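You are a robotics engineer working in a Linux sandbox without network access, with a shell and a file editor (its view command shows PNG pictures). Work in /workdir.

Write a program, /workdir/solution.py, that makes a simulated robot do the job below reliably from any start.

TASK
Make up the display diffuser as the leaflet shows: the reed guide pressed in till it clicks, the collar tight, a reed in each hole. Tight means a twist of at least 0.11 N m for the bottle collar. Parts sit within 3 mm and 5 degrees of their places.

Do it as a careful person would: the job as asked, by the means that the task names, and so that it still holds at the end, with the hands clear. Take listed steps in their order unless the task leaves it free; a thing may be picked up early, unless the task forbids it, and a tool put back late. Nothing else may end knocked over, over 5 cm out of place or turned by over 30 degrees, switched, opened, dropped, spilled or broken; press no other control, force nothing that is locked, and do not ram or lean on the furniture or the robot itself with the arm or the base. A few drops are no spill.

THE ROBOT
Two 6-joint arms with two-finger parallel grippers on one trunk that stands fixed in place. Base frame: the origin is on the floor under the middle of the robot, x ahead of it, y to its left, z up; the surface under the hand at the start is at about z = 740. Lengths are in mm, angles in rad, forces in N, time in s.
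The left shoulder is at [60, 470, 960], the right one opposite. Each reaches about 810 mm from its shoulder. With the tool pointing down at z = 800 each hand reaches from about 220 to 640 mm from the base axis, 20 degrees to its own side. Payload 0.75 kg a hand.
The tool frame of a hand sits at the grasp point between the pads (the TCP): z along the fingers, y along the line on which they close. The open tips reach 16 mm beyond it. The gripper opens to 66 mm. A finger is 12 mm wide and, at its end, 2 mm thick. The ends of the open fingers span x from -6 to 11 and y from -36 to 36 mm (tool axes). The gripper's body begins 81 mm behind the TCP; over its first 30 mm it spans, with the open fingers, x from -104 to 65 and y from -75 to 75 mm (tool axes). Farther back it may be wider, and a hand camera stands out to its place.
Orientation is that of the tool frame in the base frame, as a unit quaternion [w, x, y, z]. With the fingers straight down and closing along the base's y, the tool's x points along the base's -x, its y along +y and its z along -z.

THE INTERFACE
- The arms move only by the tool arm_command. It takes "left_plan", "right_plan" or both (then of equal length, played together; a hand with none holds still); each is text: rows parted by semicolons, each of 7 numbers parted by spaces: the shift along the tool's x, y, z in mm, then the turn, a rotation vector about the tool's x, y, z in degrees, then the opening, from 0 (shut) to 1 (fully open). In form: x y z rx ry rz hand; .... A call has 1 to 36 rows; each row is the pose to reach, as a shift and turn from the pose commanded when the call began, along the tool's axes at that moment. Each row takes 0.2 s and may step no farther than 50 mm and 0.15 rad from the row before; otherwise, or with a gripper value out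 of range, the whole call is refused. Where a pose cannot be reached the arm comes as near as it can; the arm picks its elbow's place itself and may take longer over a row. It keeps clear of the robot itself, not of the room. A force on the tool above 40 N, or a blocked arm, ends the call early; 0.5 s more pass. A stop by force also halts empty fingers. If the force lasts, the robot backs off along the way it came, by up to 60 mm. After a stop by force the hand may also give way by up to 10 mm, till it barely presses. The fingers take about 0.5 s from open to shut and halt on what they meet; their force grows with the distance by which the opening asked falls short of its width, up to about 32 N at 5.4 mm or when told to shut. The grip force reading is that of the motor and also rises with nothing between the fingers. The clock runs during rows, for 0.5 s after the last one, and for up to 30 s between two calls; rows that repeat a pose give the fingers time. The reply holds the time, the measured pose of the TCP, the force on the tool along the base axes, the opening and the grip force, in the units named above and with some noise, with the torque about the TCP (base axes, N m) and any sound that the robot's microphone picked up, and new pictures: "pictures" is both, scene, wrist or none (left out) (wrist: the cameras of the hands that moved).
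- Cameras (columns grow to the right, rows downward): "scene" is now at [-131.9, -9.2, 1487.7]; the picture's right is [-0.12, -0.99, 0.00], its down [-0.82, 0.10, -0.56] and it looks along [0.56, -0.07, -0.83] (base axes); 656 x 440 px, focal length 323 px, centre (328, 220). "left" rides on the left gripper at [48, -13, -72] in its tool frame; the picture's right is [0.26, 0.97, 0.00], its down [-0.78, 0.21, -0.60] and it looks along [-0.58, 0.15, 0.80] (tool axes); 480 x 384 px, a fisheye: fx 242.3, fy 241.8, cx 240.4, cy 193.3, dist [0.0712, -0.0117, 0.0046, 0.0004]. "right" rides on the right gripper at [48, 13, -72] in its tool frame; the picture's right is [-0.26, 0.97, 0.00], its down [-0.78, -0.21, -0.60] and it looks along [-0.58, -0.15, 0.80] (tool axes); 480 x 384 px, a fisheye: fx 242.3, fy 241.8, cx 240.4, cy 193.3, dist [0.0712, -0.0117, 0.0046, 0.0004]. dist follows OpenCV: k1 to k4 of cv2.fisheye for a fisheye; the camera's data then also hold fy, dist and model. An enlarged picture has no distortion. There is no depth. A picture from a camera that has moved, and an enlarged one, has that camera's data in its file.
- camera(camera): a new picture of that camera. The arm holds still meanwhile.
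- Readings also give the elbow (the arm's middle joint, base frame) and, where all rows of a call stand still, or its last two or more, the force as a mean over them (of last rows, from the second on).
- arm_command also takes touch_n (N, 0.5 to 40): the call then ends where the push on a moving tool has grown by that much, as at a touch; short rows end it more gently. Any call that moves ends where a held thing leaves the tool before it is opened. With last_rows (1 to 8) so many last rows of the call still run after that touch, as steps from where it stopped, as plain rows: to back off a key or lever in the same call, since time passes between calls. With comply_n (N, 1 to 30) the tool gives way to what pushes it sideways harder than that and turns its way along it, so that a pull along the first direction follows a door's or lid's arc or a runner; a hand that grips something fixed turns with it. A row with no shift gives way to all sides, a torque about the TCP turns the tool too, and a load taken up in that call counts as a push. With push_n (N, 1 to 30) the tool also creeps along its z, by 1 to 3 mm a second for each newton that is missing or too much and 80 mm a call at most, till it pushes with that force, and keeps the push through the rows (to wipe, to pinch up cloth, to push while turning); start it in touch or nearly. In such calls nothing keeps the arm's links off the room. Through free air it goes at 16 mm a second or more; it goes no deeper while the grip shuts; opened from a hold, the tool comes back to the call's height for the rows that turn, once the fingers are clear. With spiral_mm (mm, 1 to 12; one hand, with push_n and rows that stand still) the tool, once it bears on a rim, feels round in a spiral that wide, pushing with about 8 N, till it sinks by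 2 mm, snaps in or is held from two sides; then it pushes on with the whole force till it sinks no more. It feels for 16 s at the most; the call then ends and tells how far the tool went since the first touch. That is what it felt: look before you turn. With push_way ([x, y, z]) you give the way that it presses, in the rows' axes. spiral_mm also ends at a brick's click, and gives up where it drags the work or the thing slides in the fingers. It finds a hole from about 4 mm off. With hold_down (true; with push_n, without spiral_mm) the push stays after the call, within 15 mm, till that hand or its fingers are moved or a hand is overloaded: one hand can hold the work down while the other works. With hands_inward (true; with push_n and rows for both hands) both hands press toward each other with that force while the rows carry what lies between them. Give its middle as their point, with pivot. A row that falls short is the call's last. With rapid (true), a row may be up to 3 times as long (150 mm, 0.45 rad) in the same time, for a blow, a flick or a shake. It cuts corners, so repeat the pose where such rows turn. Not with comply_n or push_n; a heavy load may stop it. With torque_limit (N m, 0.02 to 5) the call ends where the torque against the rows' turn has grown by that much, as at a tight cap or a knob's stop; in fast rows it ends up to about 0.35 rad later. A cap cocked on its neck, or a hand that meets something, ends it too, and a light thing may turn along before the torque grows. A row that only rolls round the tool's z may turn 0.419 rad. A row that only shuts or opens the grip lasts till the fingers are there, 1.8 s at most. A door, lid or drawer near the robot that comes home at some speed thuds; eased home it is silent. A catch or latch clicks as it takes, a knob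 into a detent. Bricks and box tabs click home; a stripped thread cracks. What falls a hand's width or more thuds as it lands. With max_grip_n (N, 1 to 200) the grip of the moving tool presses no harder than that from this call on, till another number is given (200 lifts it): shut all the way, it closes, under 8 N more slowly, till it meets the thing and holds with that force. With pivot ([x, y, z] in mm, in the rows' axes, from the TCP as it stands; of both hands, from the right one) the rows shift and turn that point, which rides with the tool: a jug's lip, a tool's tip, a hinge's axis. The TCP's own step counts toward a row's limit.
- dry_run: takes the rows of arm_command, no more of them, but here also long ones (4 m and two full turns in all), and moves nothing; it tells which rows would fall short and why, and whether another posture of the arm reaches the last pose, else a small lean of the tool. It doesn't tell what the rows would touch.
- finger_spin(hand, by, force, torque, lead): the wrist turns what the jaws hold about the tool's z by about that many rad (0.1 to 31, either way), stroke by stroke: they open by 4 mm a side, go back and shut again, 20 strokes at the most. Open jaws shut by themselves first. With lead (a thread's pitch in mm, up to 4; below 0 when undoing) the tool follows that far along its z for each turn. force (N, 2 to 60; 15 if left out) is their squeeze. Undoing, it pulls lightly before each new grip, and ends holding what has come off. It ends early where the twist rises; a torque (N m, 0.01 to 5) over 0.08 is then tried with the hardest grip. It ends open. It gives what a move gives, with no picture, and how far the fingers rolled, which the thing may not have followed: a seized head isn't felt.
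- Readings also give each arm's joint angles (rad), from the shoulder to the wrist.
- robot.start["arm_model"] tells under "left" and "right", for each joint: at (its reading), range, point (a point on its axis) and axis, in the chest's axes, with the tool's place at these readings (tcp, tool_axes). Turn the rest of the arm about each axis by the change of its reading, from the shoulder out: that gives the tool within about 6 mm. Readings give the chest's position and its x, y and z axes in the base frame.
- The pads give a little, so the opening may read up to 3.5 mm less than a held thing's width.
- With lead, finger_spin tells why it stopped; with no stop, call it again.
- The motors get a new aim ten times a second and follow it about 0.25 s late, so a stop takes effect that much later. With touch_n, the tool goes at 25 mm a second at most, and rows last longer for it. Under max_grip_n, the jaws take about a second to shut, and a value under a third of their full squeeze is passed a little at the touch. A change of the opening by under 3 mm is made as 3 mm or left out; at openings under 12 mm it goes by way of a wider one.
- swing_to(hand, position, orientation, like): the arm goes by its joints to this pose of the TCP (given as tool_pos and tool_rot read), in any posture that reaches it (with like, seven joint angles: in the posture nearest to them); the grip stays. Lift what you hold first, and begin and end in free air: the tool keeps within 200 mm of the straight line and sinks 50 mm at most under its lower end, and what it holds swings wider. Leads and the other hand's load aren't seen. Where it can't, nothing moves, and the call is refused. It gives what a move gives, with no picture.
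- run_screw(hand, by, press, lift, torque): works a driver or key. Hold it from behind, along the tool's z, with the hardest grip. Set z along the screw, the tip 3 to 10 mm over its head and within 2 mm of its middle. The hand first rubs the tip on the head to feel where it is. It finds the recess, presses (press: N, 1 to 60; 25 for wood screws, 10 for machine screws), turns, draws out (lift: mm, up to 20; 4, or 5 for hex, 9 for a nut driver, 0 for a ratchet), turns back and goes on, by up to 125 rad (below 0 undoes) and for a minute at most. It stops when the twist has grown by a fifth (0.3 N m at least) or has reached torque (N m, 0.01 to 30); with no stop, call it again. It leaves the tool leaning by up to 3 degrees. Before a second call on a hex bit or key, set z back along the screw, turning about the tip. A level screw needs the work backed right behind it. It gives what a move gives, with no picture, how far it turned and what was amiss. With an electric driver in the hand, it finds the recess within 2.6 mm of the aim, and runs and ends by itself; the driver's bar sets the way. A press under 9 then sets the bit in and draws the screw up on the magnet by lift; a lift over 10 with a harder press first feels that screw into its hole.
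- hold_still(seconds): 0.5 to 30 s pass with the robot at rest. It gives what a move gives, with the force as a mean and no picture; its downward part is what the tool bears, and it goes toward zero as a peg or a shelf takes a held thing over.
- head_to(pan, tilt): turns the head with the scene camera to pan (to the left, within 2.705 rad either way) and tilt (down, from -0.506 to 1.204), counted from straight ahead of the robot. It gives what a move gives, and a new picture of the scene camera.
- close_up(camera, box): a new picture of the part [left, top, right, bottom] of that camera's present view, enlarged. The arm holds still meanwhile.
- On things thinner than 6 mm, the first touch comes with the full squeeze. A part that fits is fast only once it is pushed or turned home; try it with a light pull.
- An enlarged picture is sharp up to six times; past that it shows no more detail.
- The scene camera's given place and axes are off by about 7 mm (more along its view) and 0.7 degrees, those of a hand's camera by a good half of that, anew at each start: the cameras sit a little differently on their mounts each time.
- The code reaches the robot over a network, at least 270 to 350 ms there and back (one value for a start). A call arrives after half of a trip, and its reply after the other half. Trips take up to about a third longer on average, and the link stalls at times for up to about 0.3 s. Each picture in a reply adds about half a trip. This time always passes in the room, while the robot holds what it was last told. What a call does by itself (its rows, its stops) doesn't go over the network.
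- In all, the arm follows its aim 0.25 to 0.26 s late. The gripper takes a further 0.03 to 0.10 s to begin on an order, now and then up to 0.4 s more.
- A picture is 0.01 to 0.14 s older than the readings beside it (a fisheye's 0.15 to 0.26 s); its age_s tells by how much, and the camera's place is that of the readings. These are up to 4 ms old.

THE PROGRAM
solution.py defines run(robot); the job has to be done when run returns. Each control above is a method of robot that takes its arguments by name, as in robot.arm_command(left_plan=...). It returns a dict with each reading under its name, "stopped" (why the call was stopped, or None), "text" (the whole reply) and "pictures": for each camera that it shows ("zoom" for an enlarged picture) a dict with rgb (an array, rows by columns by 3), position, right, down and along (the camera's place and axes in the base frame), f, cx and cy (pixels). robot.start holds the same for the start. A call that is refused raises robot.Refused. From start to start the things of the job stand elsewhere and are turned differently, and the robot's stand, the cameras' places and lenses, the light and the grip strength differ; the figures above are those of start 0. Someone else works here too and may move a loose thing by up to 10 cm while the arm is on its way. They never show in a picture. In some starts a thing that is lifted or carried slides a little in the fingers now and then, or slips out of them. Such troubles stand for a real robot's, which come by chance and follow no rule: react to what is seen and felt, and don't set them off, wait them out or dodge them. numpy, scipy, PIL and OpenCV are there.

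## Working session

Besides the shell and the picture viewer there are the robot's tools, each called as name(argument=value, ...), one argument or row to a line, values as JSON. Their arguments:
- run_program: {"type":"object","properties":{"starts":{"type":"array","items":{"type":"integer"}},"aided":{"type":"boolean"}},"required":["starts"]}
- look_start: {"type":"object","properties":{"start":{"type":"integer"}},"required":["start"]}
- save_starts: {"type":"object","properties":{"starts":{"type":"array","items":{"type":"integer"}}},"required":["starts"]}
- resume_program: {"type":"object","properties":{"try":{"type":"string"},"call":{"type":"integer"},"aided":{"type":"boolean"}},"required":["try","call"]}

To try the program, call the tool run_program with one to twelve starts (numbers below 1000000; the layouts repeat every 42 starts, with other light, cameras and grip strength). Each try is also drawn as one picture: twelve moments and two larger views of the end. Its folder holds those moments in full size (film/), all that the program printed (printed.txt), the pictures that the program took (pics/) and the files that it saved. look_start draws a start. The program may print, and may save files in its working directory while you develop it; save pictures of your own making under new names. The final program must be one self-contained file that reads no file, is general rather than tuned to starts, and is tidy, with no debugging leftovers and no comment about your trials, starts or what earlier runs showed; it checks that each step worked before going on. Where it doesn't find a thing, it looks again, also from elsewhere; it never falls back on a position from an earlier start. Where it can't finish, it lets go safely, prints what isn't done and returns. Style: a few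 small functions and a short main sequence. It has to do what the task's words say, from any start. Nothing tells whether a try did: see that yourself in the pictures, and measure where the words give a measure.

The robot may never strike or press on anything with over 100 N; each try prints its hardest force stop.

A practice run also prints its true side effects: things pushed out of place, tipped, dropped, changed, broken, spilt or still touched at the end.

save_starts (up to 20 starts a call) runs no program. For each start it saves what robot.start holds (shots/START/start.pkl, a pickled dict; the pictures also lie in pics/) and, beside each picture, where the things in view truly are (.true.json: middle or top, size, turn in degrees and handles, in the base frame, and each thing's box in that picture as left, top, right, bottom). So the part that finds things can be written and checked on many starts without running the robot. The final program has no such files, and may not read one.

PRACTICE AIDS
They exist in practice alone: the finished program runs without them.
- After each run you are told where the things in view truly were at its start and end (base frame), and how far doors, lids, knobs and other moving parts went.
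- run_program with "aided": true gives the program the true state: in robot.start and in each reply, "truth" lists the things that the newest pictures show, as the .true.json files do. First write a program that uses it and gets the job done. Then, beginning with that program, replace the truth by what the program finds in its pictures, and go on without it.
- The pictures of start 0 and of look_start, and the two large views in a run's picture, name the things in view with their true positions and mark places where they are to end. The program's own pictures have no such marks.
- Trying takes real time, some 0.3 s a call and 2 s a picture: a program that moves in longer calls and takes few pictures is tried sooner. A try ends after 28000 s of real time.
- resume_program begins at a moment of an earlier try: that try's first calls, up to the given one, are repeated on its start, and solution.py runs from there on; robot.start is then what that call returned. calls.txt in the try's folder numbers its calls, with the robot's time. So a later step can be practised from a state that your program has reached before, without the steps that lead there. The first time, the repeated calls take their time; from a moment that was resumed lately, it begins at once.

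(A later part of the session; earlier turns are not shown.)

```bash
cd /workdir; cat src/p6_plan.py src/p7_hands.py
```

```text
# ---------------------------------------------------------------- planning

PAD = np.array([1.0, 0.0, 11.0])
SPINS = turn(np.outer(np.arange(48) * np.pi / 24, UP))
Pick = namedtuple('Pick', 'cost arm held p R')


def within(q):
    return np.all((q > LOWEST + [0.05, 0.05, 0.15, 0.05, 0.05, 0.05]) & (q < HIGHEST - 0.05), -1)


def strain(q):
    """How awkward a posture is."""
    elbow = 1.5 * np.maximum(1.05 - q[..., 2], 0) + np.maximum(q[..., 2] - 2.4, 0)
    wrist = 0.3 * np.abs(q[..., 3]) + 2 * np.maximum(0.5 - np.abs(q[..., 4]), 0) + 0.1 * np.abs(q[..., 5])
    return np.where(within(q), 4 * elbow ** 2 + wrist, np.inf)


def rate(bench, arm, p, R, opening, back=0.0, but=(), shown=None):
    """The cost of each of these tool poses; endless where the hand cannot be, or cannot come from so far back.

    shown is a point that the hand should not hide from the camera on the head.
    """
    lean = angle(R[..., 2], -UP)
    cost = np.maximum(*(strain(arm.joints(p - k * R[..., 2], R)) for k in (0, back)))
    cost = np.where(lean < 1.1, cost + 0.6 * lean + 2 * np.abs(R[..., 2, 1]), np.inf)
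    fit, points = np.isfinite(cost), hand_points(opening)
    if back:
        points = np.vstack([points, points[::3] - back / 2 * UP, points[::3] - back * UP])
    cloud = p[fit, None] + points @ np.swapaxes(R[fit], 1, 2)
    margin = np.minimum(3.0 - 0.07 * points[:, 2], 10)
    for body in bench.things(but):
        room = np.min(body.distance(cloud) - margin, -1)
        cost[fit] += np.where(room > -1.5, np.exp(-np.abs(room) / 6) + 3 * np.maximum(-room, 0), np.inf)
    if shown is not None:
        sight = unit(bench.scene.view.p - shown)
        aside = np.where((cloud - shown) @ sight > 25, length(np.cross(cloud - shown, sight)), np.inf)
        cost[fit] += 2 * np.exp(-aside.min(-1) / 15)
    return cost


def viewing(arm, target, distance, R):
    """Where the TCP is when the hand's camera has a target well in view."""
    return target - np.asarray(distance)[..., None] * (R @ unit([-0.3, 0.1 * arm.side, 0.95])) - R @ arm.mount[0]


def vantage(bench, arms, target, distance, radius, but=()):
    """The arm and the pose from which a ball round a point is best seen."""
    azimuth, pitch, far = grid(np.arange(12) * np.pi / 6, np.arange(-0.75, 0.8, 0.25), distance * np.array([1, 1.3, 1.7]))
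    R, rim, options = facing(azimuth, pitch), circle(target, radius, 8)[0], []
    for rank, arm in enumerate(arms):
        p = viewing(arm, target, far, R)
        eyes = p + R @ arm.mount[0]
        sights = rim[:, None] + unit(eyes[:, None] - rim)[:, :, None] * np.arange(10, 160, 10)[:, None]
        hidden = np.mean(bench.room(sights, but).min(-1) < 2, -1)
        cost = rate(bench, arm, p - 15 * UP, R, JAWS) + 2 * far / distance + 6 * hidden + 0.3 * rank
        options.append((cost.min(), rank, p[cost.argmin()], R[cost.argmin()]))
    cost, rank, p, R = min(options)
    if not np.isfinite(cost):
        raise Setback('no hand can get a look')
    return arms[rank], p, R


def opening_for(shape):
    return min(2 * shape.radius + 15, JAWS)


def run_up(held):
    """How far the hand draws back to be clear of what it holds."""
    return max(35 - held.hull()[:, 2].min(), 35) if held.shape is not REED else 40.0


def lean_of(held):
    """By how much the tool leans when it holds this part upright."""
    return np.arctan2(-held.axis[0], -held.axis[2])


def picks(bench, arm, part, leans):
    """The best way to take a part for each of these leans of the tool against the part's axis."""
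    axes = facing(bearing(part.axis), np.pi - angle(part.axis, UP)) @ SPINS
    but = [part, bench.table, bench.felt] if part.shape is REED else [part]
    found = []
    for lean in leans:
        for rank, height in enumerate(part.shape.grips):
            own = facing(0, lean).T
            held, R = Body(part.shape, PAD - height * own[:, 2], own), axes @ own.T
            p = part.p - R @ held.p
            cost = rate(bench, arm, p, R, opening_for(part.shape), run_up(held), but) + rank
            if np.isfinite(cost.min()):
                found.append(Pick(cost.min(), arm, held, p[cost.argmin()], R[cost.argmin()]))
                break
    return found


def placings(held, centre, tilt):
    """The tool poses, all round, at which a held part has its middle at this point and this tilt."""
    lean = lean_of(held)
    R = facing(0, lean - np.copysign(tilt, lean))
    R = SPINS @ turn_onto(R @ held.axis, R @ facing(0, lean)[2]) @ R
    return centre - R @ held.p, R


def best_placing(bench, arm, held, centre, tilt, but=(), shown=None):
    """The cost and the tool pose of the best way to bring a held part there; a lying one must be takable from its top."""
    p, R = placings(held, centre, tilt)
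    cost = rate(bench, arm, p, R, opening_for(held.shape), run_up(held), but, shown)
    cost[bench.room(p[:, None] + held.hull() @ np.swapaxes(R, 1, 2), [bench.table, bench.felt, *but]).min(1) < 5] = np.inf
    if tilt == np.pi / 2 and held.shape is not REED:
        again = facing(bearing(-R @ held.axis), 0.7)
        cost += np.minimum(rate(bench, arm, centre - again @ PAD, again, opening_for(held.shape), 40, but), 6)
    return cost.min(), p[cost.argmin()], R[cost.argmin()]


def free_spots(bench, arms, but=()):
    """Level, roomy places that these arms reach with ease, the best first."""
    places = bench.board.centre + box(np.arange(-140, 161, 20), np.arange(-300, 301, 20), 0) @ bench.board.R.T
    rim = bench.felt.distance(places + 400 * UP)
    places[:, 2] = bench.floor(places)
    room = np.minimum(bench.room(places + 12 * UP, [bench.table, bench.felt, *but]), 2 * np.abs(rim))
    far = np.max([length((places - arm.base)[:, :2]) for arm in arms], 0)
    cost = np.exp((55 - room) / 25) + (np.maximum(far - 480, 0) / 100) ** 2 + 0.3 * (rim > 0)
    spots = []
    while len(spots) < 5 and np.isfinite(cost.min()):
        spots.append(places[cost.argmin()])
        cost[(length(places - spots[-1]) < 50) | (room < 40)] = np.inf
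    return spots


def best_stop(bench, arms, held, but=()):
    """The cost, pose and tilt at which the first of these arms best puts a part down, as upright as it can."""
    spots = free_spots(bench, arms, but)
    for tilt in [np.pi / 2] if held.shape is REED else [0, np.pi / 2, np.pi]:
        if abs(abs(lean_of(held)) - tilt) < 1.1:
            middle = max(held.shape.radius, 10) if tilt == np.pi / 2 else held.shape.height / 2
            cost, p, R = min(((cost + 0.2 * rank, p, R) for rank, spot in enumerate(spots) for cost, p, R in
                              [best_placing(bench, arms[0], held, spot + middle * UP, tilt, but)]), key=lambda one: one[0])
            if np.isfinite(cost):
                return cost + 4 * tilt, p, R
    return np.inf, None, None


def nearest_first(bench, point):
    return sorted(bench.arms, key=lambda arm: length((point - arm.base)[:2]))


def stack(bench):
    """The plinth and the parts that stand on it."""
    return [body for body in (bench.plinth, *bench.parts.values()) if length((body.p - bench.plinth.p)[:2]) < RECESS_RADIUS]


def next_move(bench, part, centre, most_lean):
    """The best way to take a part, and whether it can be fitted from that hold or has to be put down first."""
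    arms, moves = nearest_first(bench, centre), []
    builders = [arm for arm in arms if arm is arms[0] or length((centre - arm.base)[:2]) < 540]
    leans = [lean for lean in np.radians(np.arange(-175, 181, 5)) if abs(abs(lean) - angle(part.axis, UP)) < 1.1]
    for pick in sorted((pick for arm in arms for pick in picks(bench, arm, part, leans)), key=lambda pick: pick.cost):
        lean, least = abs(lean_of(pick.held)), min([move[0] for move in moves], default=np.inf)
        if pick.arm in builders and lean < most_lean and pick.cost < least:
            cost = best_placing(bench, pick.arm, pick.held, centre, 0, [part, *stack(bench)], centre + part.shape.foot)[0]
            moves.append((pick.cost + cost + 2 * lean, pick, True))
        if pick.cost + 4 < least:
            moves.append((pick.cost + best_stop(bench, [pick.arm, arms[0]], pick.held, [part])[0] + 4, pick, False))
    cost, *move = min(moves, key=lambda move: move[0], default=[np.inf])
    if not np.isfinite(cost):
        raise Setback('no hand can take the %s' % part.shape.name)
    return move


def way_to(bench, arm, goal, lowest):
    """Joint angles that lead to the goal, no higher above this level than it takes to keep clear of everything."""
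    points = np.vstack([hand_points(round(max(arm.width, arm.opening)))] + ([arm.held.hull()] if arm.held else []))
    ways = []
    for level, inward in zip(*grid(lowest + np.array([0, 30, 60, 100, 150, 220]), (0, 70))):
        stops = [arm.q, goal]
        for q in stops[:2]:
            p, R = arm.pose(q)
            rise = max(level - (p + points @ R.T)[:, 2].min(), 0)
            stops.insert(-1, np.clip(arm.joints(p + [-inward, 0, rise], R, q), LOWEST + 0.1, HIGHEST - 0.05) if rise + inward else q)
        p, R = arm.pose(np.vstack([np.linspace(a, b, count) for a, b, count in zip(stops, stops[1:], (6, 24, 6))]))
        room = bench.room(p[:, None] + points @ np.swapaxes(R, 1, 2)).min(1)
        wanted = np.minimum(np.minimum(room[0] + 0.2 * length(p - p[0]), room[-1] + 0.2 * length(p - p[-1])), 30)
        ways.append((max(np.max(wanted - room), 3), len(ways), stops[1:]))
        if ways[-1][0] == 3:
            break
    return min(ways)[2]

# ---------------------------------------------------------------- moving and looking

def travel(bench, arm, p, R):
    """Take a hand to a pose, clear of everything on the bench."""
    goal = arm.joints(p, R)
    for _ in range(3):
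        if arm.follow(np.repeat(arm.aims(way_to(bench, arm, goal, TABLE + (25 if arm.held else 130))), 2, 0)):
            return arm.swing(goal)
        if arm.reply['stopped']:
            break
    raise Setback('the %s arm was stopped on its way' % arm.name)


def parking(arm):
    return arm.shoulder + [250, 0, 90], facing(0, 0)


def park(bench, but=()):
    """Get the arms out of the way."""
    for arm in bench.arms:
        if arm not in but and not arm.parked:
            travel(bench, arm, *parking(arm))
            arm.parked = True


def visit(bench, arm, p, R, opening=JAWS, staying=None):
    park(bench, [arm, staying])
    arm.grip(opening)
    travel(bench, arm, p, R)


def calibrate(bench, arm):
    """Look at the board from postures that differ as much as they can."""
    board = bench.board
    swing, pitch, roll, along, far = grid([-0.6, 0, 0.6], [-0.3, 0, 0.3, 0.6], [-0.9, 0, 0.9], [-100, 0, 100], [230, 320])
    target = board.seat + along[:, None] * board.R[:, 1]
    R = facing(bearing(target - arm.shoulder) + swing, pitch, roll + swing)
    p = viewing(arm, target, far, R)
    q = arm.joints(p, R)
    q = q[within(q) & (q[:, 2] < 2.3) & (q[:, 4] > 0.5) & (p[:, 2] > 900) & (p[:, 1] * arm.side > -200) &
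          (p[:, 0] > 260) & (p[:, 0] < board.centre[0] + 110)]
    spread = q * [3, 2, 2, 1.5, 1.5, 0.7]
    choice, gaps = length(spread - spread.mean(0)).argmin(), np.inf
    for _ in range(min(len(q), 14)):
        visit(bench, arm, *arm.pose(q[choice]))
        arm.look(board)
        if len(arm.sightings) == 8:
            return
        gaps = np.minimum(gaps, length(spread - spread[choice]))
        choice = gaps.argmax()
    if len(arm.sightings) < 4:
        raise Failed('the %s hand cannot make out the board' % arm.name)


def set_up(robot):
    arms = [Arm(robot, 'left'), Arm(robot, 'right')]
    for arm in arms:
        arm.swing(arm.joints(*parking(arm)))
        arm.parked = True
    bench = Bench(Scene(robot), arms)
    for arm in arms:
        calibrate(bench, arm)
    return bench


def plain(body):
    """Whether the pictures leave no doubt about this fit."""
    return body.merit > 3.2 and body.merit * body.support > (1.65 if body.shape is BOTTLE else 2.1)


def look_at(bench, point, distance, radius, but=()):
    """A close-up from the hand that sees a point best."""
    arm, p, R = vantage(bench, nearest_first(bench, point), point, distance, 20, but)
    visit(bench, arm, p, R)
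    return arm.picture(point, radius).without(arm.solids()[:2])


def lookouts(bench):
    """Sets of pictures of the table: from the head, then from the hands, first of what the platform hides."""
    park(bench)
    yield bench.tiles()
    x, y = bench.board.centre[:2]
    strip = box(bench.platform.p[0] + 30, y + np.array([200, 60, -80, -220, 340]), FELT + 11)
    rest = box([x - 100, x + 20, x + 140], y + np.array([100, -100, 300, -300]), FELT + 11)
    for point in [*strip, *rest]:
        try:
            yield [look_at(bench, point, 260, 125)]
        except Setback:
            continue


def inspect(bench, guess):
    """The part that a hand's camera finds where it is guessed to be, or None."""
    shape = guess.shape
    bench.parts[shape] = guess
    view = look_at(bench, guess.p, 170 + shape.height / 2, 1.5 * shape.size + 20, [guess])
    rivals = [shape] if shape is BOTTLE else [GUIDE, COLLAR]
    rough = [guess] + [bench.resting(view, rival, guess.p, 0.3 * shape.height + 8) for rival in rivals]
    fits = [search_near([view], body, 12 if body is guess else 4, 0.08) for body in rough]
    part = max(fits, key=lambda body: body.merit + body.support)
    return part if part.shape is shape and plain(part) else None


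def locate(bench, shape):
    """Find a part: where it was last seen, or else wherever the cameras show it."""
    if bench.sure and shape in bench.parts:
        return bench.parts[shape]
    part = shape in bench.parts and inspect(bench, bench.parts[shape])
    places = lookouts(bench)
    while not part:
        bench.parts.pop(shape, None)
        views = next(places, None)
        if views is None:
            raise Failed('the %s is nowhere to be seen' % shape.name)
        guesses = bench.guesses(views, shape, 10)[:3] if len(views) > 1 else bench.guesses(views, shape, 5)[:1]
        part = next(filter(None, (inspect(bench, guess) for guess in guesses if guess.merit > 1.8)), None)
    bench.parts[shape], bench.sure = part, True
    return part


def misplacement(view, body, rise):
    """How far from its known place a picture shows an upright body that may be so far off in height, or None."""
    steps = np.arange(-8, 9)
    seen = search([view], [body], box(steps, steps, 0), 0.8, [2, 2, rise, 0.001, 0.001, 0.001], 1)
    return seen.p - body.p if seen.support > 0.45 and seen.count > 30 else None


def anchored(bench, arm, eye, target, around, radius, hide=()):
    """Close-ups from the head and from the hand eye that agree on where the target stands."""
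    far, near = (camera.picture(around, radius).without(arm.solids()) for camera in (bench.scene, eye))
    moved = misplacement(far.without(hide), target, 0.01)
    if moved is not None:
        bench.shift_plinth(moved * (1 - UP))
    parts, sighted = [body.hull() for body in bench.parts.values()], False
    for body, rise, hidden in ((bench.plinth, 1.5, [*hide, *parts]), (target, 0.01, hide)):
        error = misplacement(near.without(hidden), body, rise)
        if error is not None:
            near, sighted = near.placed(near.p - error, near.R), True
            eye.errors[12:15] -= error
    if not sighted or (moved is None and error is None):
        raise Setback('the %s is not where it was' % target.shape.name)
    return [near] if moved is None else [far, near]


# ---------------------------------------------------------------- taking and putting

def clasp(arm, part, held, R):
    """From a little way back, bring the pads round a part and shut them."""
    p, way = part.p - R @ held.p, R[:, 2]
    if not (arm.glide(p - run_up(held) * way, R) and arm.glide(p - 12 * way, R)):
        raise Setback('the hand was stopped on its way to the %s' % part.shape.name)
    arm.poise(p - 6 * way, R, way=way, within=1.0)
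    if not arm.feel(6 * way):
        arm.ease()
    arm.grip(0)
    arm.rest()
    if not 1.0 < arm.width / part.shape.radius < 2.3:
        raise Setback('the fingers have not got the %s' % part.shape.name)
    arm.carry(part)


def reed_near(view, reed):
    """Find a lying reed again: first its line, then where that line ends."""
    turned = [Body(REED, reed.p, turn(yaw * UP) @ reed.R) for yaw in (0, -0.02, 0.02)]
    seen = search([view], turned, np.outer(np.arange(-9, 10), np.cross(reed.axis, UP)), 0.8, [1, 1, 0.3, 0.002, 0.002, 0.02], 3)
    steps, side = np.arange(-15, 15.1, 0.5), 4 * unit(np.cross(seen.axis, view.p - seen.p))
    axis = seen.at(np.outer(steps, UP) - REED.foot)
    on, left, right = (view.sample(view.tone[..., 0], view.project(axis + k * side)) for k in (0, 1, -1))
    ridge = on - np.maximum(left, right)
    seen.p += steps[np.argmax(np.cumsum(ridge - ridge[:8].mean() / 2) - 0.2 * np.abs(steps))] * seen.axis
    return seen


def take(bench, pick, part, staying=None):
    """Look at a part once more from just above it, take it and lift it."""
    arm, held, shape = pick.arm, pick.held, part.shape
    visit(bench, arm, pick.p - run_up(held) * pick.R[:, 2], pick.R, opening_for(shape), staying)
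    if shape is REED:
        seen = reed_near(arm.picture(part.at(70 * UP), 90).without(arm.solids()[:2]), part)
    else:
        seen = search_near([arm.picture(part.p, 1.25 * shape.size + 14).without(arm.solids()[:2])], part, 7, 0.06)
    if seen.merit * seen.support < 1:
        bench.missed += [part] if shape is REED else []
        raise Setback('the %s is no longer where it was' % shape.name)
    clasp(arm, seen, held, turn_onto(part.axis, seen.axis) @ pick.R)
    p, R = arm.pose()
    arm.glide(p - 40 * R[:, 2], R)


def check_grip(arm):
    """See how the part lies in the hand."""
    part = arm.carried()
    view = arm.picture(part.p, 1.25 * part.shape.size + 14).without(arm.solids()[:2])
    seen = search_near([view], arm.carried(), 5, 0.1)
    if seen.support > 0.45:
        arm.carry(seen)


def let_go(bench, arm):
    """Open the fingers and draw back from the part."""
    arm.ease()
    part, back = arm.carried(), run_up(arm.held)
    p, R = arm.pose()
    arm.grip(opening_for(part.shape))
    arm.glide(p - back * R[:, 2], R)
    if part.shape is not REED:
        bench.parts[part.shape] = part


def put_down(bench, arm, taker):
    """Put the held part on a free place where the taker reaches it, as upright as can be."""
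    _, p, R = best_stop(bench, [arm, taker], arm.held)
    if p is None:
        raise Setback('there is no place to put the %s down' % arm.held.shape.name)
    travel(bench, arm, p + 20 * UP, R)
    arm.poise(p + 7 * UP, R, within=2.0)
    arm.feel(-16 * UP)
    let_go(bench, arm)


def fetch(bench, shape, centre, most_lean):
    """Get a part into a hand that can fit it with its middle at this point; on the way it is put down and turned as needed."""
    for _ in range(6):
        part = locate(bench, shape)
        pick, direct = next_move(bench, part, centre, most_lean)
        take(bench, pick, part)
        del bench.parts[shape]
        check_grip(pick.arm)
        if direct:
            return pick.arm
        put_down(bench, pick.arm, nearest_first(bench, centre)[0])
        bench.sure = False
    raise Setback('the %s will not stand upright' % shape.name)


def upright(arm, R, point):
    """The tool pose, near to these axes, at which the held part stands upright with its foot at a point."""
    R = turn_onto(R @ arm.held.axis, UP) @ R
    return point - R @ arm.held.at(arm.held.shape.foot), R


def lower_into(bench, arm, target, height, depth, least):
    """Line the held part up over a rim so high above the target's middle, and lower it till it stops, at least so deep."""
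    shape, rim = arm.held.shape, target.p + height * UP
    others = [body for body in stack(bench)[1:] if body is not target]
    _, _, R = best_placing(bench, arm, arm.held, rim - depth * UP - shape.foot, 0, stack(bench), rim)
    travel(bench, arm, *upright(arm, R, rim + 16 * UP))
    for attempt in range(8):
        around, hide = (arm.carried().p + target.p) / 2, [body.hull() for body in (arm.carried(), *others)]
        views = anchored(bench, arm, arm, target, around, target.shape.size + 40, hide)
        seen = search_near(views, arm.carried(), 4, 0.05)
        if seen.support > 0.52:
            arm.carry(seen)
        rim, foot = target.p + height * UP, arm.held.at(shape.foot)
        p, R = upright(arm, R, rim + 5 * UP)
        miss = length(arm.off(p, R, foot)[:2])
        if miss > 0.5 or not attempt:
            arm.poise(p, R, foot)
        if miss < 1.5 and attempt:
            arm.feel(-(depth + 11) * UP)
            if rim[2] - arm.carried().at(shape.foot)[2] > (least if attempt < 3 else min(least, 4)):
                return
            arm.poise(p, R, foot)
    raise Setback('the %s does not go in' % shape.name)
```

```bash
cd /workdir; cat src/p8_job.py; cat dev/t55.py; cat dev/hook.py; cat dev/mk.sh
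```

```text
# ---------------------------------------------------------------- the job

THREAD_PITCH, TIGHT = 3.0, 0.16
BOTTLE_HEIGHT, NECK, GUIDE_HEIGHT, COLLAR_HEIGHT = 43.0, 43.0, 43.5, 41.5


def height_on(bench, arm, shape, target, height):
    """How high above the target's middle two cameras show a part, if it stands straight there."""
    hide = [body.hull() for body in bench.parts.values() if body.shape is not target.shape]
    views = anchored(bench, arm, arm, target, target.p + height / 2 * UP, target.shape.size + 40, hide)
    seen = search_near(views, Body(shape, target.p + height * UP), 4, 0.05)
    if seen.support < 0.4 or length((seen.p - target.p)[:2]) > 3 or angle(seen.axis, UP) > 0.15:
        raise Setback('the %s does not sit straight on the %s' % (shape.name, target.shape.name))
    bench.parts[shape] = Body(shape, seen.p)
    return seen.p[2] - target.p[2]


def on_neck(bench, shape):
    part, bottle = locate(bench, shape), bench.parts[BOTTLE]
    return length((part.p - bottle.p)[:2]) < 6 and angle(part.axis, UP) < 0.2


def seat_bottle(bench):
    plinth = bench.plinth
    arm = fetch(bench, BOTTLE, plinth.p + BOTTLE_HEIGHT * UP, 0.75)
    lower_into(bench, arm, plinth, 17, 17, 13)
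    let_go(bench, arm)
    if abs(height_on(bench, arm, BOTTLE, plinth, BOTTLE_HEIGHT) - BOTTLE_HEIGHT) > 2.5:
        raise Setback('the bottle is not down in the recess')
    bench.parts[BOTTLE].p[2] = plinth.p[2] + BOTTLE_HEIGHT


def press_home(bench, arm, bottle):
    """Press on the middle of the guide with the shut fingers till it clicks, or bears more than the click takes."""
    spin, lean = grid(np.arange(24) * np.pi / 12, np.arange(-0.4, 0.41, 0.1))
    R, face = facing(spin, lean), (GUIDE_HEIGHT + GUIDE.height / 2) * UP
    tips = np.column_stack([3 + 5 * np.clip(lean / 0.1, -1, 1), 0 * lean, 0 * lean + 16.5])
    hand = face - np.einsum('nij,nj->ni', R, tips)
    best = np.argmin(rate(bench, arm, bottle.p + hand, R, 0, 30, [bottle, bench.parts[GUIDE]]) + np.abs(lean))
    hand, R, tip = hand[best], R[best], tips[best]
    visit(bench, arm, bottle.p + hand + 30 * UP, R)
    height_on(bench, arm, GUIDE, bottle, GUIDE_HEIGHT + 1)
    arm.grip(0)
    arm.poise(bottle.p + hand + 6 * UP, R, tip, within=1.0)
    arm.feel(-14 * UP)
    forces = [0.0, 0.0]
    while len(forces) < 30 and min(forces[-2:]) < (12 if 'snap' in arm.heard else 32) and arm.bear(2.0, bottle.p + face, tip):
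        forces.append(arm.force[2])
    arm.ease()
    arm.glide(bottle.p + hand + 30 * UP, R)
    arm.grip(JAWS)
    if 'snap' not in arm.heard and max(forces) < 30:
        raise Setback('the reed guide has not clicked')


def seat_guide(bench):
    bottle = bench.parts[BOTTLE]
    arm = nearest_first(bench, bottle.p)[0]
    if not on_neck(bench, GUIDE):
        arm = fetch(bench, GUIDE, bottle.p + GUIDE_HEIGHT * UP, 0.45)
        arm.heard = ''
        lower_into(bench, arm, bottle, NECK, 6, 2)
        let_go(bench, arm)
    press_home(bench, arm, bottle)
    if height_on(bench, arm, GUIDE, bottle, GUIDE_HEIGHT) > GUIDE_HEIGHT + 3:
        raise Setback('the reed guide has not gone home')
    bench.parts[GUIDE].p = bottle.p + GUIDE_HEIGHT * UP


def twist(arm, press, most):
    """Turn the held collar clockwise as far as the arm goes, bearing down on it; true if it got tight."""
    (p, R), middle, path = arm.pose(), arm.carried().p, [arm.q]
    for turned in np.arange(0.1, most, 0.1):
        Q = turn(-turned * UP)
        q = arm.joints(middle + Q @ (p - middle) - turned / (2 * np.pi) * THREAD_PITCH * UP, Q @ R, path[-1])
        if not within(q):
            break
        path.append(q)
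    for share in (0.5, 1):
        arm.load = -share * press
        arm.follow([path[0] + arm.sag(path[0])])
    aims, twists, tight = arm.aims(path), [], False
    for k in range(1, len(aims), 4):
        free = arm.follow(aims[k:k + 4])
        twists.append(arm.torque[2])
        tight = len(twists) > 2 and np.mean(twists[-3:]) > arm.drag + TIGHT and min(twists[-3:]) > arm.drag + TIGHT / 2
        if tight or not free:
            break
    arm.load, arm.twists = 0.0, twists
    if len(twists) > 2:
        arm.drag = min(arm.drag, np.median(twists))
    return tight


def best_stroke(bench, arm, collar):
    """The hold on the collar, and the tool's axes, from which the hand can turn it far with little lean."""
    spins, strokes = bearing(collar.p - arm.base) + np.arange(2.4, -2.41, -0.1), []
    for lean in np.arange(0, 0.61, 0.1):
        own = facing(0, lean).T
        held, R = Body(COLLAR, PAD * UP - COLLAR.grips[0] * own[:, 2], own), facing(spins, lean)
        p = collar.p - R @ held.p
        free = np.isfinite(rate(bench, arm, p, R, opening_for(COLLAR), run_up(held), bench.parts.values()))
        bounds = np.flatnonzero(np.diff(np.r_[0, free, 0])).reshape(-1, 2)
        strokes += [(0.1 * (end - start - 1) - 4 * lean, 0.1 * (end - start - 1), held, R[start]) for start, end in bounds]
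    if not strokes:
        raise Failed('no hand can turn the collar')
    return max(strokes, key=lambda stroke: stroke[0])[1:]


def tighten(bench, arm, bottle):
    """Turn the collar, stroke by stroke, till it is down and the twist has risen enough; once down, bear on it harder."""
    tight, press = False, 19
    for _ in range(24):
        collar = bench.parts[COLLAR]
        span, held, R = best_stroke(bench, arm, collar)
        if not tight:
            visit(bench, arm, collar.p - R @ held.p - run_up(held) * R[:, 2], R, opening_for(COLLAR))
        height = height_on(bench, arm, COLLAR, bottle, max(collar.p[2] - bottle.p[2], COLLAR_HEIGHT))
        if tight and height < COLLAR_HEIGHT + 2.5:
            return
        if tight:
            raise Setback('the collar is stuck before it is down')
        clasp(arm, Body(COLLAR, bottle.p + max(height, COLLAR_HEIGHT) * UP), held, R)
        tight = twist(arm, press, span)
        let_go(bench, arm)
        press = min(press + 2 * (height < COLLAR_HEIGHT + 1), 27)
    raise Setback('the collar does not get tight')


def screw_collar(bench):
    bottle = bench.parts[BOTTLE]
    arm = nearest_first(bench, bottle.p)[0]
    if not on_neck(bench, COLLAR):
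        arm = fetch(bench, COLLAR, bottle.p + (COLLAR_HEIGHT + 6) * UP, 0.45)
        lower_into(bench, arm, bottle, GUIDE_HEIGHT + GUIDE.height / 2, 16, 5)
        twist(arm, 10, 2.5)
        let_go(bench, arm)
    tighten(bench, arm, bottle)
    bench.parts[COLLAR].p = bottle.p + COLLAR_HEIGHT * UP


def watch(bench, watcher):
    """Put a hand's camera beside the bottle, across the sight of the head's."""
    R = facing(-watcher.side * np.pi / 2, 0.3)
    travel(bench, watcher, bench.parts[COLLAR].p + [0, 200 * watcher.side, 160] - R @ watcher.mount[0], R)


def find_holes(bench, arm, watcher):
    """The top of the guide, turned so that its holes lie where the pictures are darkest."""
    collar = bench.parts[COLLAR]
    views = anchored(bench, arm, watcher, collar, collar.p + 10 * UP, 35)
    mouths = [Body(MOUTH, collar.p + 10 * UP, turn(yaw * UP)) for yaw in np.radians(np.arange(0, 72, 3))]
    mouth = min(mouths, key=lambda mouth: sum(view.sample(view.tone, view.project(mouth.at(MOUTH.holes - UP))).sum()
                                              for view in views))
    mouth = search(views, [mouth], np.zeros((1, 3)), 0.8, [1, 1, 0.01, 0.001, 0.001, 0.05], 1)
    if mouth.support < 0.4:
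        raise Setback('the holes of the guide are not to be seen')
    return mouth


def find_reeds(bench):
    """Look for the reeds that are still loose."""
    for views in lookouts(bench):
        bench.lying = bench.reeds_in(views)[:len(MOUTH.holes) - len(bench.standing)]
        bench.lying = [reed for reed in bench.lying if reed.merit > 0.45]
        if bench.lying:
            return
    raise Failed('a reed is nowhere to be seen')


def take_reed(bench, arm, watcher):
    """Take the loose reed that is easiest to take, by one of its ends."""
    ways = []
    for k, reed in enumerate(list(bench.lying)):
        for R in (reed.R, reed.R * [1, -1, -1]):
            bench.lying[k] = Body(REED, reed.p, R)
            ways += [(pick.cost + 2 * abs(lean_of(pick.held) - np.pi / 2) - 3 * reed.merit, k, R, pick)
                     for pick in picks(bench, arm, bench.lying[k], np.radians([60, 75, 90, 105]))]
        bench.lying[k] = reed
    if not ways:
        raise Setback('no reed can be taken')
    _, k, R, pick = min(ways, key=lambda way: way[0])
    aside = (pick.p[1] - bench.plinth.p[1]) * arm.side > 60
    take(bench, pick, Body(REED, bench.lying.pop(k).p, R), watcher if aside else None)


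def hanging(arm, point):
    """The tool pose at which the held reed hangs straight down with its tip at a point."""
    p = point
    for _ in range(3):
        p, R = upright(arm, facing(bearing(p - arm.base), lean_of(arm.held)), point)
    return p, R


def sight_reed(bench, arm, watcher, mouth):
    """See from two sides how the reed hangs; true if it was about as thought."""
    reed, bunch = arm.carried(), mouth.p + COLLAR.corners * [0.65, 0.65, 5] + 60 * UP
    views = anchored(bench, arm, watcher, mouth, mouth.p + 70 * UP, 115, [body.hull() for body in (reed, *bench.standing)])
    views = [view.without([bunch] if bench.standing else []) for view in views]
    pad, across, steps = reed.at(REED.grips[0] * UP), arm.pose()[1][:, 1], np.arange(-8, 9)
    swings = [turn(a * across + b * np.cross(across, UP)) for a, b, _ in box(np.arange(-0.2, 0.21, 0.02), (-0.02, 0, 0.02), 0)]
    seen = search(views, [Body(REED, pad + Q @ (reed.p - pad), Q @ reed.R) for Q in swings], box(steps, steps, 0), 1.0,
                  [2, 2, 0.01, 0.02, 0.02, 0.02], 4)
    if len(views) < 2 or seen.support < 0.5:
        return False
    arm.carry(seen)
    return angle(seen.axis, reed.axis) < 0.03


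def stand_reed(bench, arm, watcher, mouth, hole):
    """Lower the held reed through a hole of the mouth and let it go."""
    beside = mouth.p + [-28, 28 * arm.side, 28]
    travel(bench, arm, *hanging(arm, beside))
    for _ in range(8):
        if sight_reed(bench, arm, watcher, mouth):
            arm.glide(*hanging(arm, mouth.at(hole) + 20 * UP))
            arm.poise(*hanging(arm, mouth.at(hole) + 9 * UP), arm.held.at(REED.foot))
            if arm.feel(-22 * UP):
                break
            arm.glide(*hanging(arm, mouth.at(hole) + 25 * UP))
        arm.glide(*hanging(arm, beside))
    else:
        raise Setback('the reed does not go into its hole')
    p, R = hanging(arm, mouth.at(hole) - 70 * UP)
    arm.glide(p, R, step=6)
    arm.grip(14)
    back = heading(bearing(-R[:, 2]))
    arm.glide(p + 25 * UP + 10 * back, R)
    arm.glide(p + 50 * UP + 100 * back, R)


def filled(view, mouth, hole):
    """Whether the tan of a reed crosses the pale far rim of a hole."""
    colours = cv2.GaussianBlur(view.rgb + np.float32(4), (0, 0), 1)
    rim = mouth.at(hole) + 2.8 * heading(bearing(mouth.p - view.p) + np.linspace(-0.7, 0.7, 13))
    rim, face = (view.sample(colours, view.project(points)) for points in (rim, mouth.at(circle([0, 0, 0], 4.5, 40)[0])))
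    pale = np.percentile(face, 90, 0)
    return np.max(rim[:, 0] / rim[:, 2]) > 1.27 * pale[0] / pale[2]


def empty_holes(bench, arm):
    """Look which holes have no reed yet; first come those that the arm and the head's camera find at the back."""
    mouth = bench.mouth
    view = bench.scene.picture(mouth.p, 60).without(arm.solids())
    moved = misplacement(view.without([reed.hull() for reed in bench.standing]), mouth, 0.01)
    if moved is None:
        raise Setback('the holes of the guide are not where they were')
    bench.shift_plinth(moved * (1 - UP))
    front = unit((arm.base - mouth.p) * (1 - UP)) + 0.5 * unit((view.p - mouth.p) * (1 - UP))
    bench.standing = [Body(REED, mouth.at(hole) + 10 * UP) for hole in MOUTH.holes if filled(view, mouth, hole)]
    return sorted((hole for hole in MOUTH.holes if not filled(view, mouth, hole)), key=lambda hole: mouth.at(hole) @ front)


def add_reed(bench):
    """Stand a reed in the next empty hole."""
    arm, watcher = nearest_first(bench, bench.rails[1].p)
    if not bench.mouth:
        find_reeds(bench)
        watch(bench, watcher)
        bench.mouth = find_holes(bench, arm, watcher)
    holes = empty_holes(bench, arm)
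    if not holes:
        return
    if not bench.lying:
        find_reeds(bench)
    take_reed(bench, arm, watcher)
    if watcher.parked:
        watch(bench, watcher)
    stand_reed(bench, arm, watcher, bench.mouth, holes[0])
    if len(empty_holes(bench, arm)) >= len(holes):
        raise Setback('the reed does not stand in its hole')


def free_hand(bench, arm):
    """Put down what a hand holds, draw it back and park it."""
    if arm.held:
        put_down(bench, arm, arm)
    elif not arm.parked:
        arm.grip(max(arm.opening, min(arm.width + 20, JAWS)))
        p, R = arm.pose()
        if within(arm.joints(p - 30 * R[:, 2], R, arm.q)):
            arm.glide(p - 30 * R[:, 2], R)
    park(bench, [other for other in bench.arms if other is not arm])


def recover(bench):
    """After a setback, get the hands empty and out of the way, and doubt all that was seen."""
    for arm in 3 * bench.arms:
        try:
            free_hand(bench, arm)
        except Setback as setback:
            print('Setback:', setback)
        if arm.lost and arm.lost.shape is not REED:
            bench.parts[arm.lost.shape] = bench.fallen(arm.lost)
        arm.lost = None
    bench.sure, bench.lying = False, []


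def survey(bench):
    for shape in (BOTTLE, GUIDE, COLLAR):
        locate(bench, shape)


def persevere(bench, step, tries=6):
    """Do a step, and after a setback do it again."""
    for attempt in range(tries):
        try:
            if not (bench.find_plinth(0) or attempt == 0 or bench.find_plinth(120)):
                raise Setback('the plinth is not to be seen')
            return step(bench)
        except Setback as setback:
            print('Setback:', setback)
            recover(bench)
    raise Failed('too many setbacks')


def build(bench, steps):
    """Work through the steps, and strike each off when it is done."""
    try:
        while steps:
            persevere(bench, steps[0][0])
            del steps[0]
    except Failed:
        recover(bench)
        raise
    park(bench)


def run(robot):
    steps = [(survey, 'finding the parts'), (seat_bottle, 'the bottle'), (seat_guide, 'the reed guide'),
             (screw_collar, 'the collar')] + [(add_reed, 'a reed')] * len(MOUTH.holes)
    try:
        build(set_up(robot), steps)
    except (Failed, Setback, robot.Refused) as reason:
        print('Stopped: %s. Not done: %s.' % (reason, ', '.join(name for _, name in steps) or 'parking the arms'))
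from t40 import *
def simulate(B,S,centre,ml):
    o=''
    for k in range(6):
        part=B.parts[S]
        try: pk,d=next_move(B,part,centre,ml)
        except Setback as e: return o+' XX '+str(e)
        o+=' [%s lean %d c%.1f'%(pk.arm.name[0],round(np.degrees(lean_of(pk.held))),pk.cost)
        del B.parts[S]
        if d:
            c,p,R=best_placing(B,pk.arm,pk.held,centre,0,stack(B),centre+S.foot); return o+' fit c%.1f q3 %.2f]'%(c,pk.arm.joints(p,R)[2])
        c,p,R=best_stop(B,[pk.arm,nearest_first(B,centre)[0]],pk.held)
        B.parts[S]=Body(S,p+R@pk.held.p,R@pk.held.R); o+=' -> %s t%.0f]'%(B.parts[S].p[:2].round(),np.degrees(angle(B.parts[S].axis,UP)))
    return o+' XX loop'
if __name__=='__main__':
  for r,B,T in setup():
    if len(sys.argv)>1 and r[9:] not in sys.argv: continue
    sh=np.r_[B.board.centre[:2]-T['diffuser parts board']['centre'][:2],0]
    for a in B.arms: a.errors[12:15]=sh
    print(r[9:],(B.plinth.p-sh)[:2].round(),end=' ')
    for S,centre,ml in ((BOTTLE,43,.75),(GUIDE,86.5,.45),(COLLAR,90,.45)):
        centre=B.plinth.p+centre*UP; print(S.name[0].upper(),simulate(B,S,centre,ml),end=' '); B.parts[S]=Body(S,centre)
    a=nearest_first(B,centre)[0]; s=best_stroke(B,a,B.parts[COLLAR]); print('stroke %.1f %d'%(s[0],np.degrees(lean_of(s[1]))))

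import pickle, time, io, os, sys, traceback, functools, builtins
np.set_printoptions(precision=2, suppress=True, linewidth=200)
NAMES={'bottle':'diffuser bottle','reed guide':'reed guide','collar':'bottle collar','plinth':'teak plinth'}
class Recorder:
    def __init__(s, robot):
        s.r=robot; s.start=robot.start; s.Refused=robot.Refused; s.log=[]; s.truth={}; s.t=0; s.n=0; s.reeds=[]; s.note(robot.start); s.depth=0; s.bench=None; s.f=open('trace.txt','w'); s.k=0
    def note(s,r):
        s.t=r.get('time',s.t)
        if r.get('truth'): s.reeds=[o for o in r['truth'] if o['name']=='diffuser reed']
        for o in r.get('truth') or []: s.truth[o['name']]=dict(o,t=s.t)
    def say(s,*a): s.f.write('%4d %6.1f %s%s\n'%(s.n,s.t,' '*s.depth,' '.join(map(str,a)))); s.f.flush()
    def __getattr__(s,name):
        def f(**kw):
            try: r=getattr(s.r,name)(**kw)
            except s.Refused as e: s.n+=1; s.say('REFUSED',name,str(e)[:200]); raise
            s.n+=1; s.log.append((name,kw,dict(r,n=s.n,pictures={k:dict(v,rgb=cv2.imencode('.jpg',v['rgb'],[1,93])[1]) for k,v in (r.get('pictures') or {}).items()}))); s.note(r)
            extra=[l for l in r['text'].split('\n') if l and not l.startswith(('left_','right_','time','chest','head pan','left joints','right joints'))]
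            if r['stopped'] or (extra and name in('arm_command','hold_still')): s.say('!!',name,r['stopped'] or '',' | '.join(extra)[:200])
            return r
        return f
    def mark(s,tag,**kw): s.log.append(('mark',{'tag':tag},dict(kw,n=s.n)))
    def save(s): pickle.dump(s.log,open('log.pkl','wb'))
    def keep(s,name,obj):
        G=globals()
        class P(pickle.Pickler):
            def persistent_id(_,o):
                if o is s: return 'robot'
                if isinstance(o,(type,Shape,Plinth,Leaflet,Mouth)) :
                    for k,v in G.items():
                        if v is o and (not isinstance(o,type) or o.__module__==G['__name__']): return k
            def reducer_override(_,o):
                if not isinstance(o,(type,Shape,Recorder,tuple)) and type(o).__module__==G['__name__'] and hasattr(o,'__dict__') and not callable(o): return (object.__new__,(type(o),),o.__dict__)
                return NotImplemented
        with open('state_%d.pkl'%s.n,'wb') as f: P(f).dump((s.n,s.truth,name,obj))
        s.say('KEPT',name)
    def load(s,path):
        G=globals()
        class U(pickle.Unpickler):
            def persistent_load(_,k): return s if k=='robot' else G[k]
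        s.n,s.truth,name,obj=U(open(path,'rb')).load(); return name,obj
REC=None
def shift_():
    t=REC.truth.get('diffuser parts board')
    return np.r_[REC.bench.board.centre[:2]-t['centre'][:2],0] if t and REC.bench else np.zeros(3)
def brief(o):
    if isinstance(o,Body):
        n=getattr(o.shape,'name','block'); x='%s@%s tilt %.1f'%(n,(o.p-shift_()).round(1),np.degrees(angle(o.axis,UP)))
        return x+(' m%.1f s%.2f n%d'%(o.merit,getattr(o,'support',0),getattr(o,'count',0)) if hasattr(o,'merit') else '')
    if isinstance(o,Arm): return o.name
    if isinstance(o,Pick): return 'pick(%s cost %.1f lean %.0f grip %.1f)'%(o.arm.name,o.cost,np.degrees(lean_of(o.held)),(PAD-o.held.p)@o.held.axis)
    if isinstance(o,Shape): return o.name
    if isinstance(o,np.ndarray): return str(o.round(1)) if o.shape==(3,) else 'z'+str(o[:,2]) if o.shape==(3,3) else str(o) if o.size<7 else ''
    if isinstance(o,(float,np.floating)): return '%.2f'%o
    if isinstance(o,(int,bool,np.bool_,str)): return str(o)
    if isinstance(o,(list,tuple)): return '['+', '.join(filter(None,map(brief,o[:12])))+']'
    return ''
def true_of(name):
    t=REC.truth.get(NAMES.get(name))
    return 'TRUE %s tilt %s yaw %s'%(t['centre'],t['tilt'],t['yaw']) if t and t['t']>REC.t-8 else ''
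def traced(fn,name,enter=True):
    @functools.wraps(fn)
    def w(*a,**k):
        head='%s(%s)'%(name,', '.join(filter(None,map(brief,a))))
        if enter: REC.say(head)
        REC.depth+=1
        try: r=fn(*a,**k)
        except Exception as e: REC.depth-=1; REC.say('xx',name,type(e).__name__,e); raise
        REC.depth-=1
        if not enter: REC.say(head,'->',brief(r))
        elif r is not None: REC.say('=',name,brief(r))
        return r
    return w
def overlay(views,body,tag):
    ims=[]
    for v in views:
        im=v.rgb.copy(); im[v.hidden>0,2]=120
        for u in v.project(body.at(body.shape.edges((v.p-body.p)@body.R)[0])):
            if np.abs(u).max()<3000: cv2.circle(im,tuple(np.int32(u*16)),16,(0,255,0),-1,cv2.LINE_AA,4)
        ims.append(cv2.resize(im,None,fx=384/len(im),fy=384/len(im),interpolation=cv2.INTER_AREA))
    im=np.hstack(ims); cv2.putText(im,'%d %s m%.1f s%.2f'%(REC.n,tag,body.merit,body.support),(5,30),0,.6,(255,255,0),2); REC.k+=1
    cv2.imwrite('f%04d_%03d.jpg'%(REC.n,REC.k),im[...,::-1])
def instrument():
    G=globals()
    for n in 'travel calibrate inspect locate anchored clasp take check_grip let_go put_down fetch lower_into height_on press_home twist best_stroke tighten find_holes find_reeds take_reed sight_reed stand_reed empty_holes recover watch'.split()+EXTRA:
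        if n in G: G[n]=traced(G[n],n)
    for n in ('feel','grip'): setattr(Arm,n,traced(getattr(Arm,n),n,False))
    Bench.guesses=traced(Bench.guesses,'guesses',False); Bench.reeds_in=traced(Bench.reeds_in,'reeds_in',False)
    poise=Arm.poise
    def poise_(arm,p,R,tip=np.zeros(3),*a,**k):
        n=REC.n; r=poise(arm,p,R,tip,*a,**k); REC.say('poise',arm.name,'tries',REC.n-n,'miss',arm.off(p,R,tip),'F',arm.force,'q',arm.q); return r
    Arm.poise=poise_
    feel=Arm.feel
    def feel_(arm,*a,**k):
        p=arm.pose()[0]; r=feel(arm,*a,**k); REC.say(' went',arm.pose()[0]-p,'F',arm.force,'w',arm.width); return r
    Arm.feel=feel_
    bear=Arm.bear
    def bear_(arm,*a,**k):
        r=bear(arm,*a,**k); REC.say('bear',arm.pose()[0]-shift_(),'F',arm.force,arm.heard); return r
    Arm.bear=bear_
    tw=G['twist']
    def tw_(arm,*a):
        r=tw(arm,*a); REC.say('twists',np.array(arm.twists).tolist(),'drag',arm.drag,'F',arm.force); return r
    G['twist']=tw_
    search0=G['search']
    def search_(views,bodies,*a):
        t=time.process_time(); r=search0(views,bodies,*a); who=sys._getframe(1).f_code.co_name
        if who=='search_near': who=sys._getframe(2).f_code.co_name
        if who=='<genexpr>': who=sys._getframe(3).f_code.co_name
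        if who!='resting':
            REC.say('fit',who,len(views),brief(r),'d',(r.p-bodies[0].p).round(1),true_of(r.shape.name),'%.1fs'%(time.process_time()-t)); overlay(views,r,who)
            REC.mark('fit',who=who,name=r.shape.name,p=r.p,R=r.R,p0=bodies[0].p,R0=bodies[0].R,views=[(v.call,v.p,v.R,np.packbits(v.hidden>0)) for v in views],truth=dict(REC.truth),reeds=REC.reeds,shift=shift_())
        return r
    G['search']=search_
    vinit=View.__init__
    def vinit_(v,pic): vinit(v,pic); v.call=REC.n
    View.__init__=vinit_
    binit=Bench.__init__
    def binit_(b,*a): binit(b,*a); REC.bench=b; REC.say('board',b.board.centre,'shift',shift_())
    Bench.__init__=binit_
    pers=G['persevere']
    def pers_(bench,step,*a,**k):
        name=getattr(step,'__name__','step'); REC.keep(name,bench); REC.say('STEP',name); t=REC.t
        r=pers(bench,step,*a,**k); REC.times.append('%s %.0f'%(name.split('_')[-1],REC.t-t)); REC.save()
        if name==STOP_AFTER: raise KeyboardInterrupt
        return r
    G['persevere']=pers_
    def print_(*a): builtins.print('t%.0f'%REC.t,*a); REC.say('PRINT',*a)
    G['print']=print_
RESUME,STOP_AFTER,EXTRA=None,None,[]
run0=run
def run(robot):
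    global REC
    REC=Recorder(robot); REC.times=[]; instrument(); G=globals()
    if RESUME:
        import glob
        for path in glob.glob(RESUME):
            name,bench=REC.load(path)
            if all(np.allclose(a.reply[a.name+'_joint angles'],robot.start[a.name+'_joint angles'],atol=0.004) for a in bench.arms): break
        REC.bench=bench; G['set_up']=lambda robot:bench; build0=G['build']
        def build_(bench,steps):
            del steps[:[s[0].__name__ for s in steps].index(name)+len(bench.standing)]; return build0(bench,steps)
        G['build']=build_
    try: run0(REC)
    except KeyboardInterrupt: pass
    except Exception: builtins.print(''.join(traceback.format_exc().splitlines(True)[-7:])); REC.say(traceback.format_exc())
    finally: REC.save(); builtins.print('t=%.0f calls %d'%(REC.t,REC.n),'; '.join(REC.times))
#!/bin/bash
cd /workdir; f=""; for e in "$@"; do f="$f dev/$e.py"; done
cat src/p*.py dev/hook.py $f > solution.py; python3 -m py_compile solution.py
```

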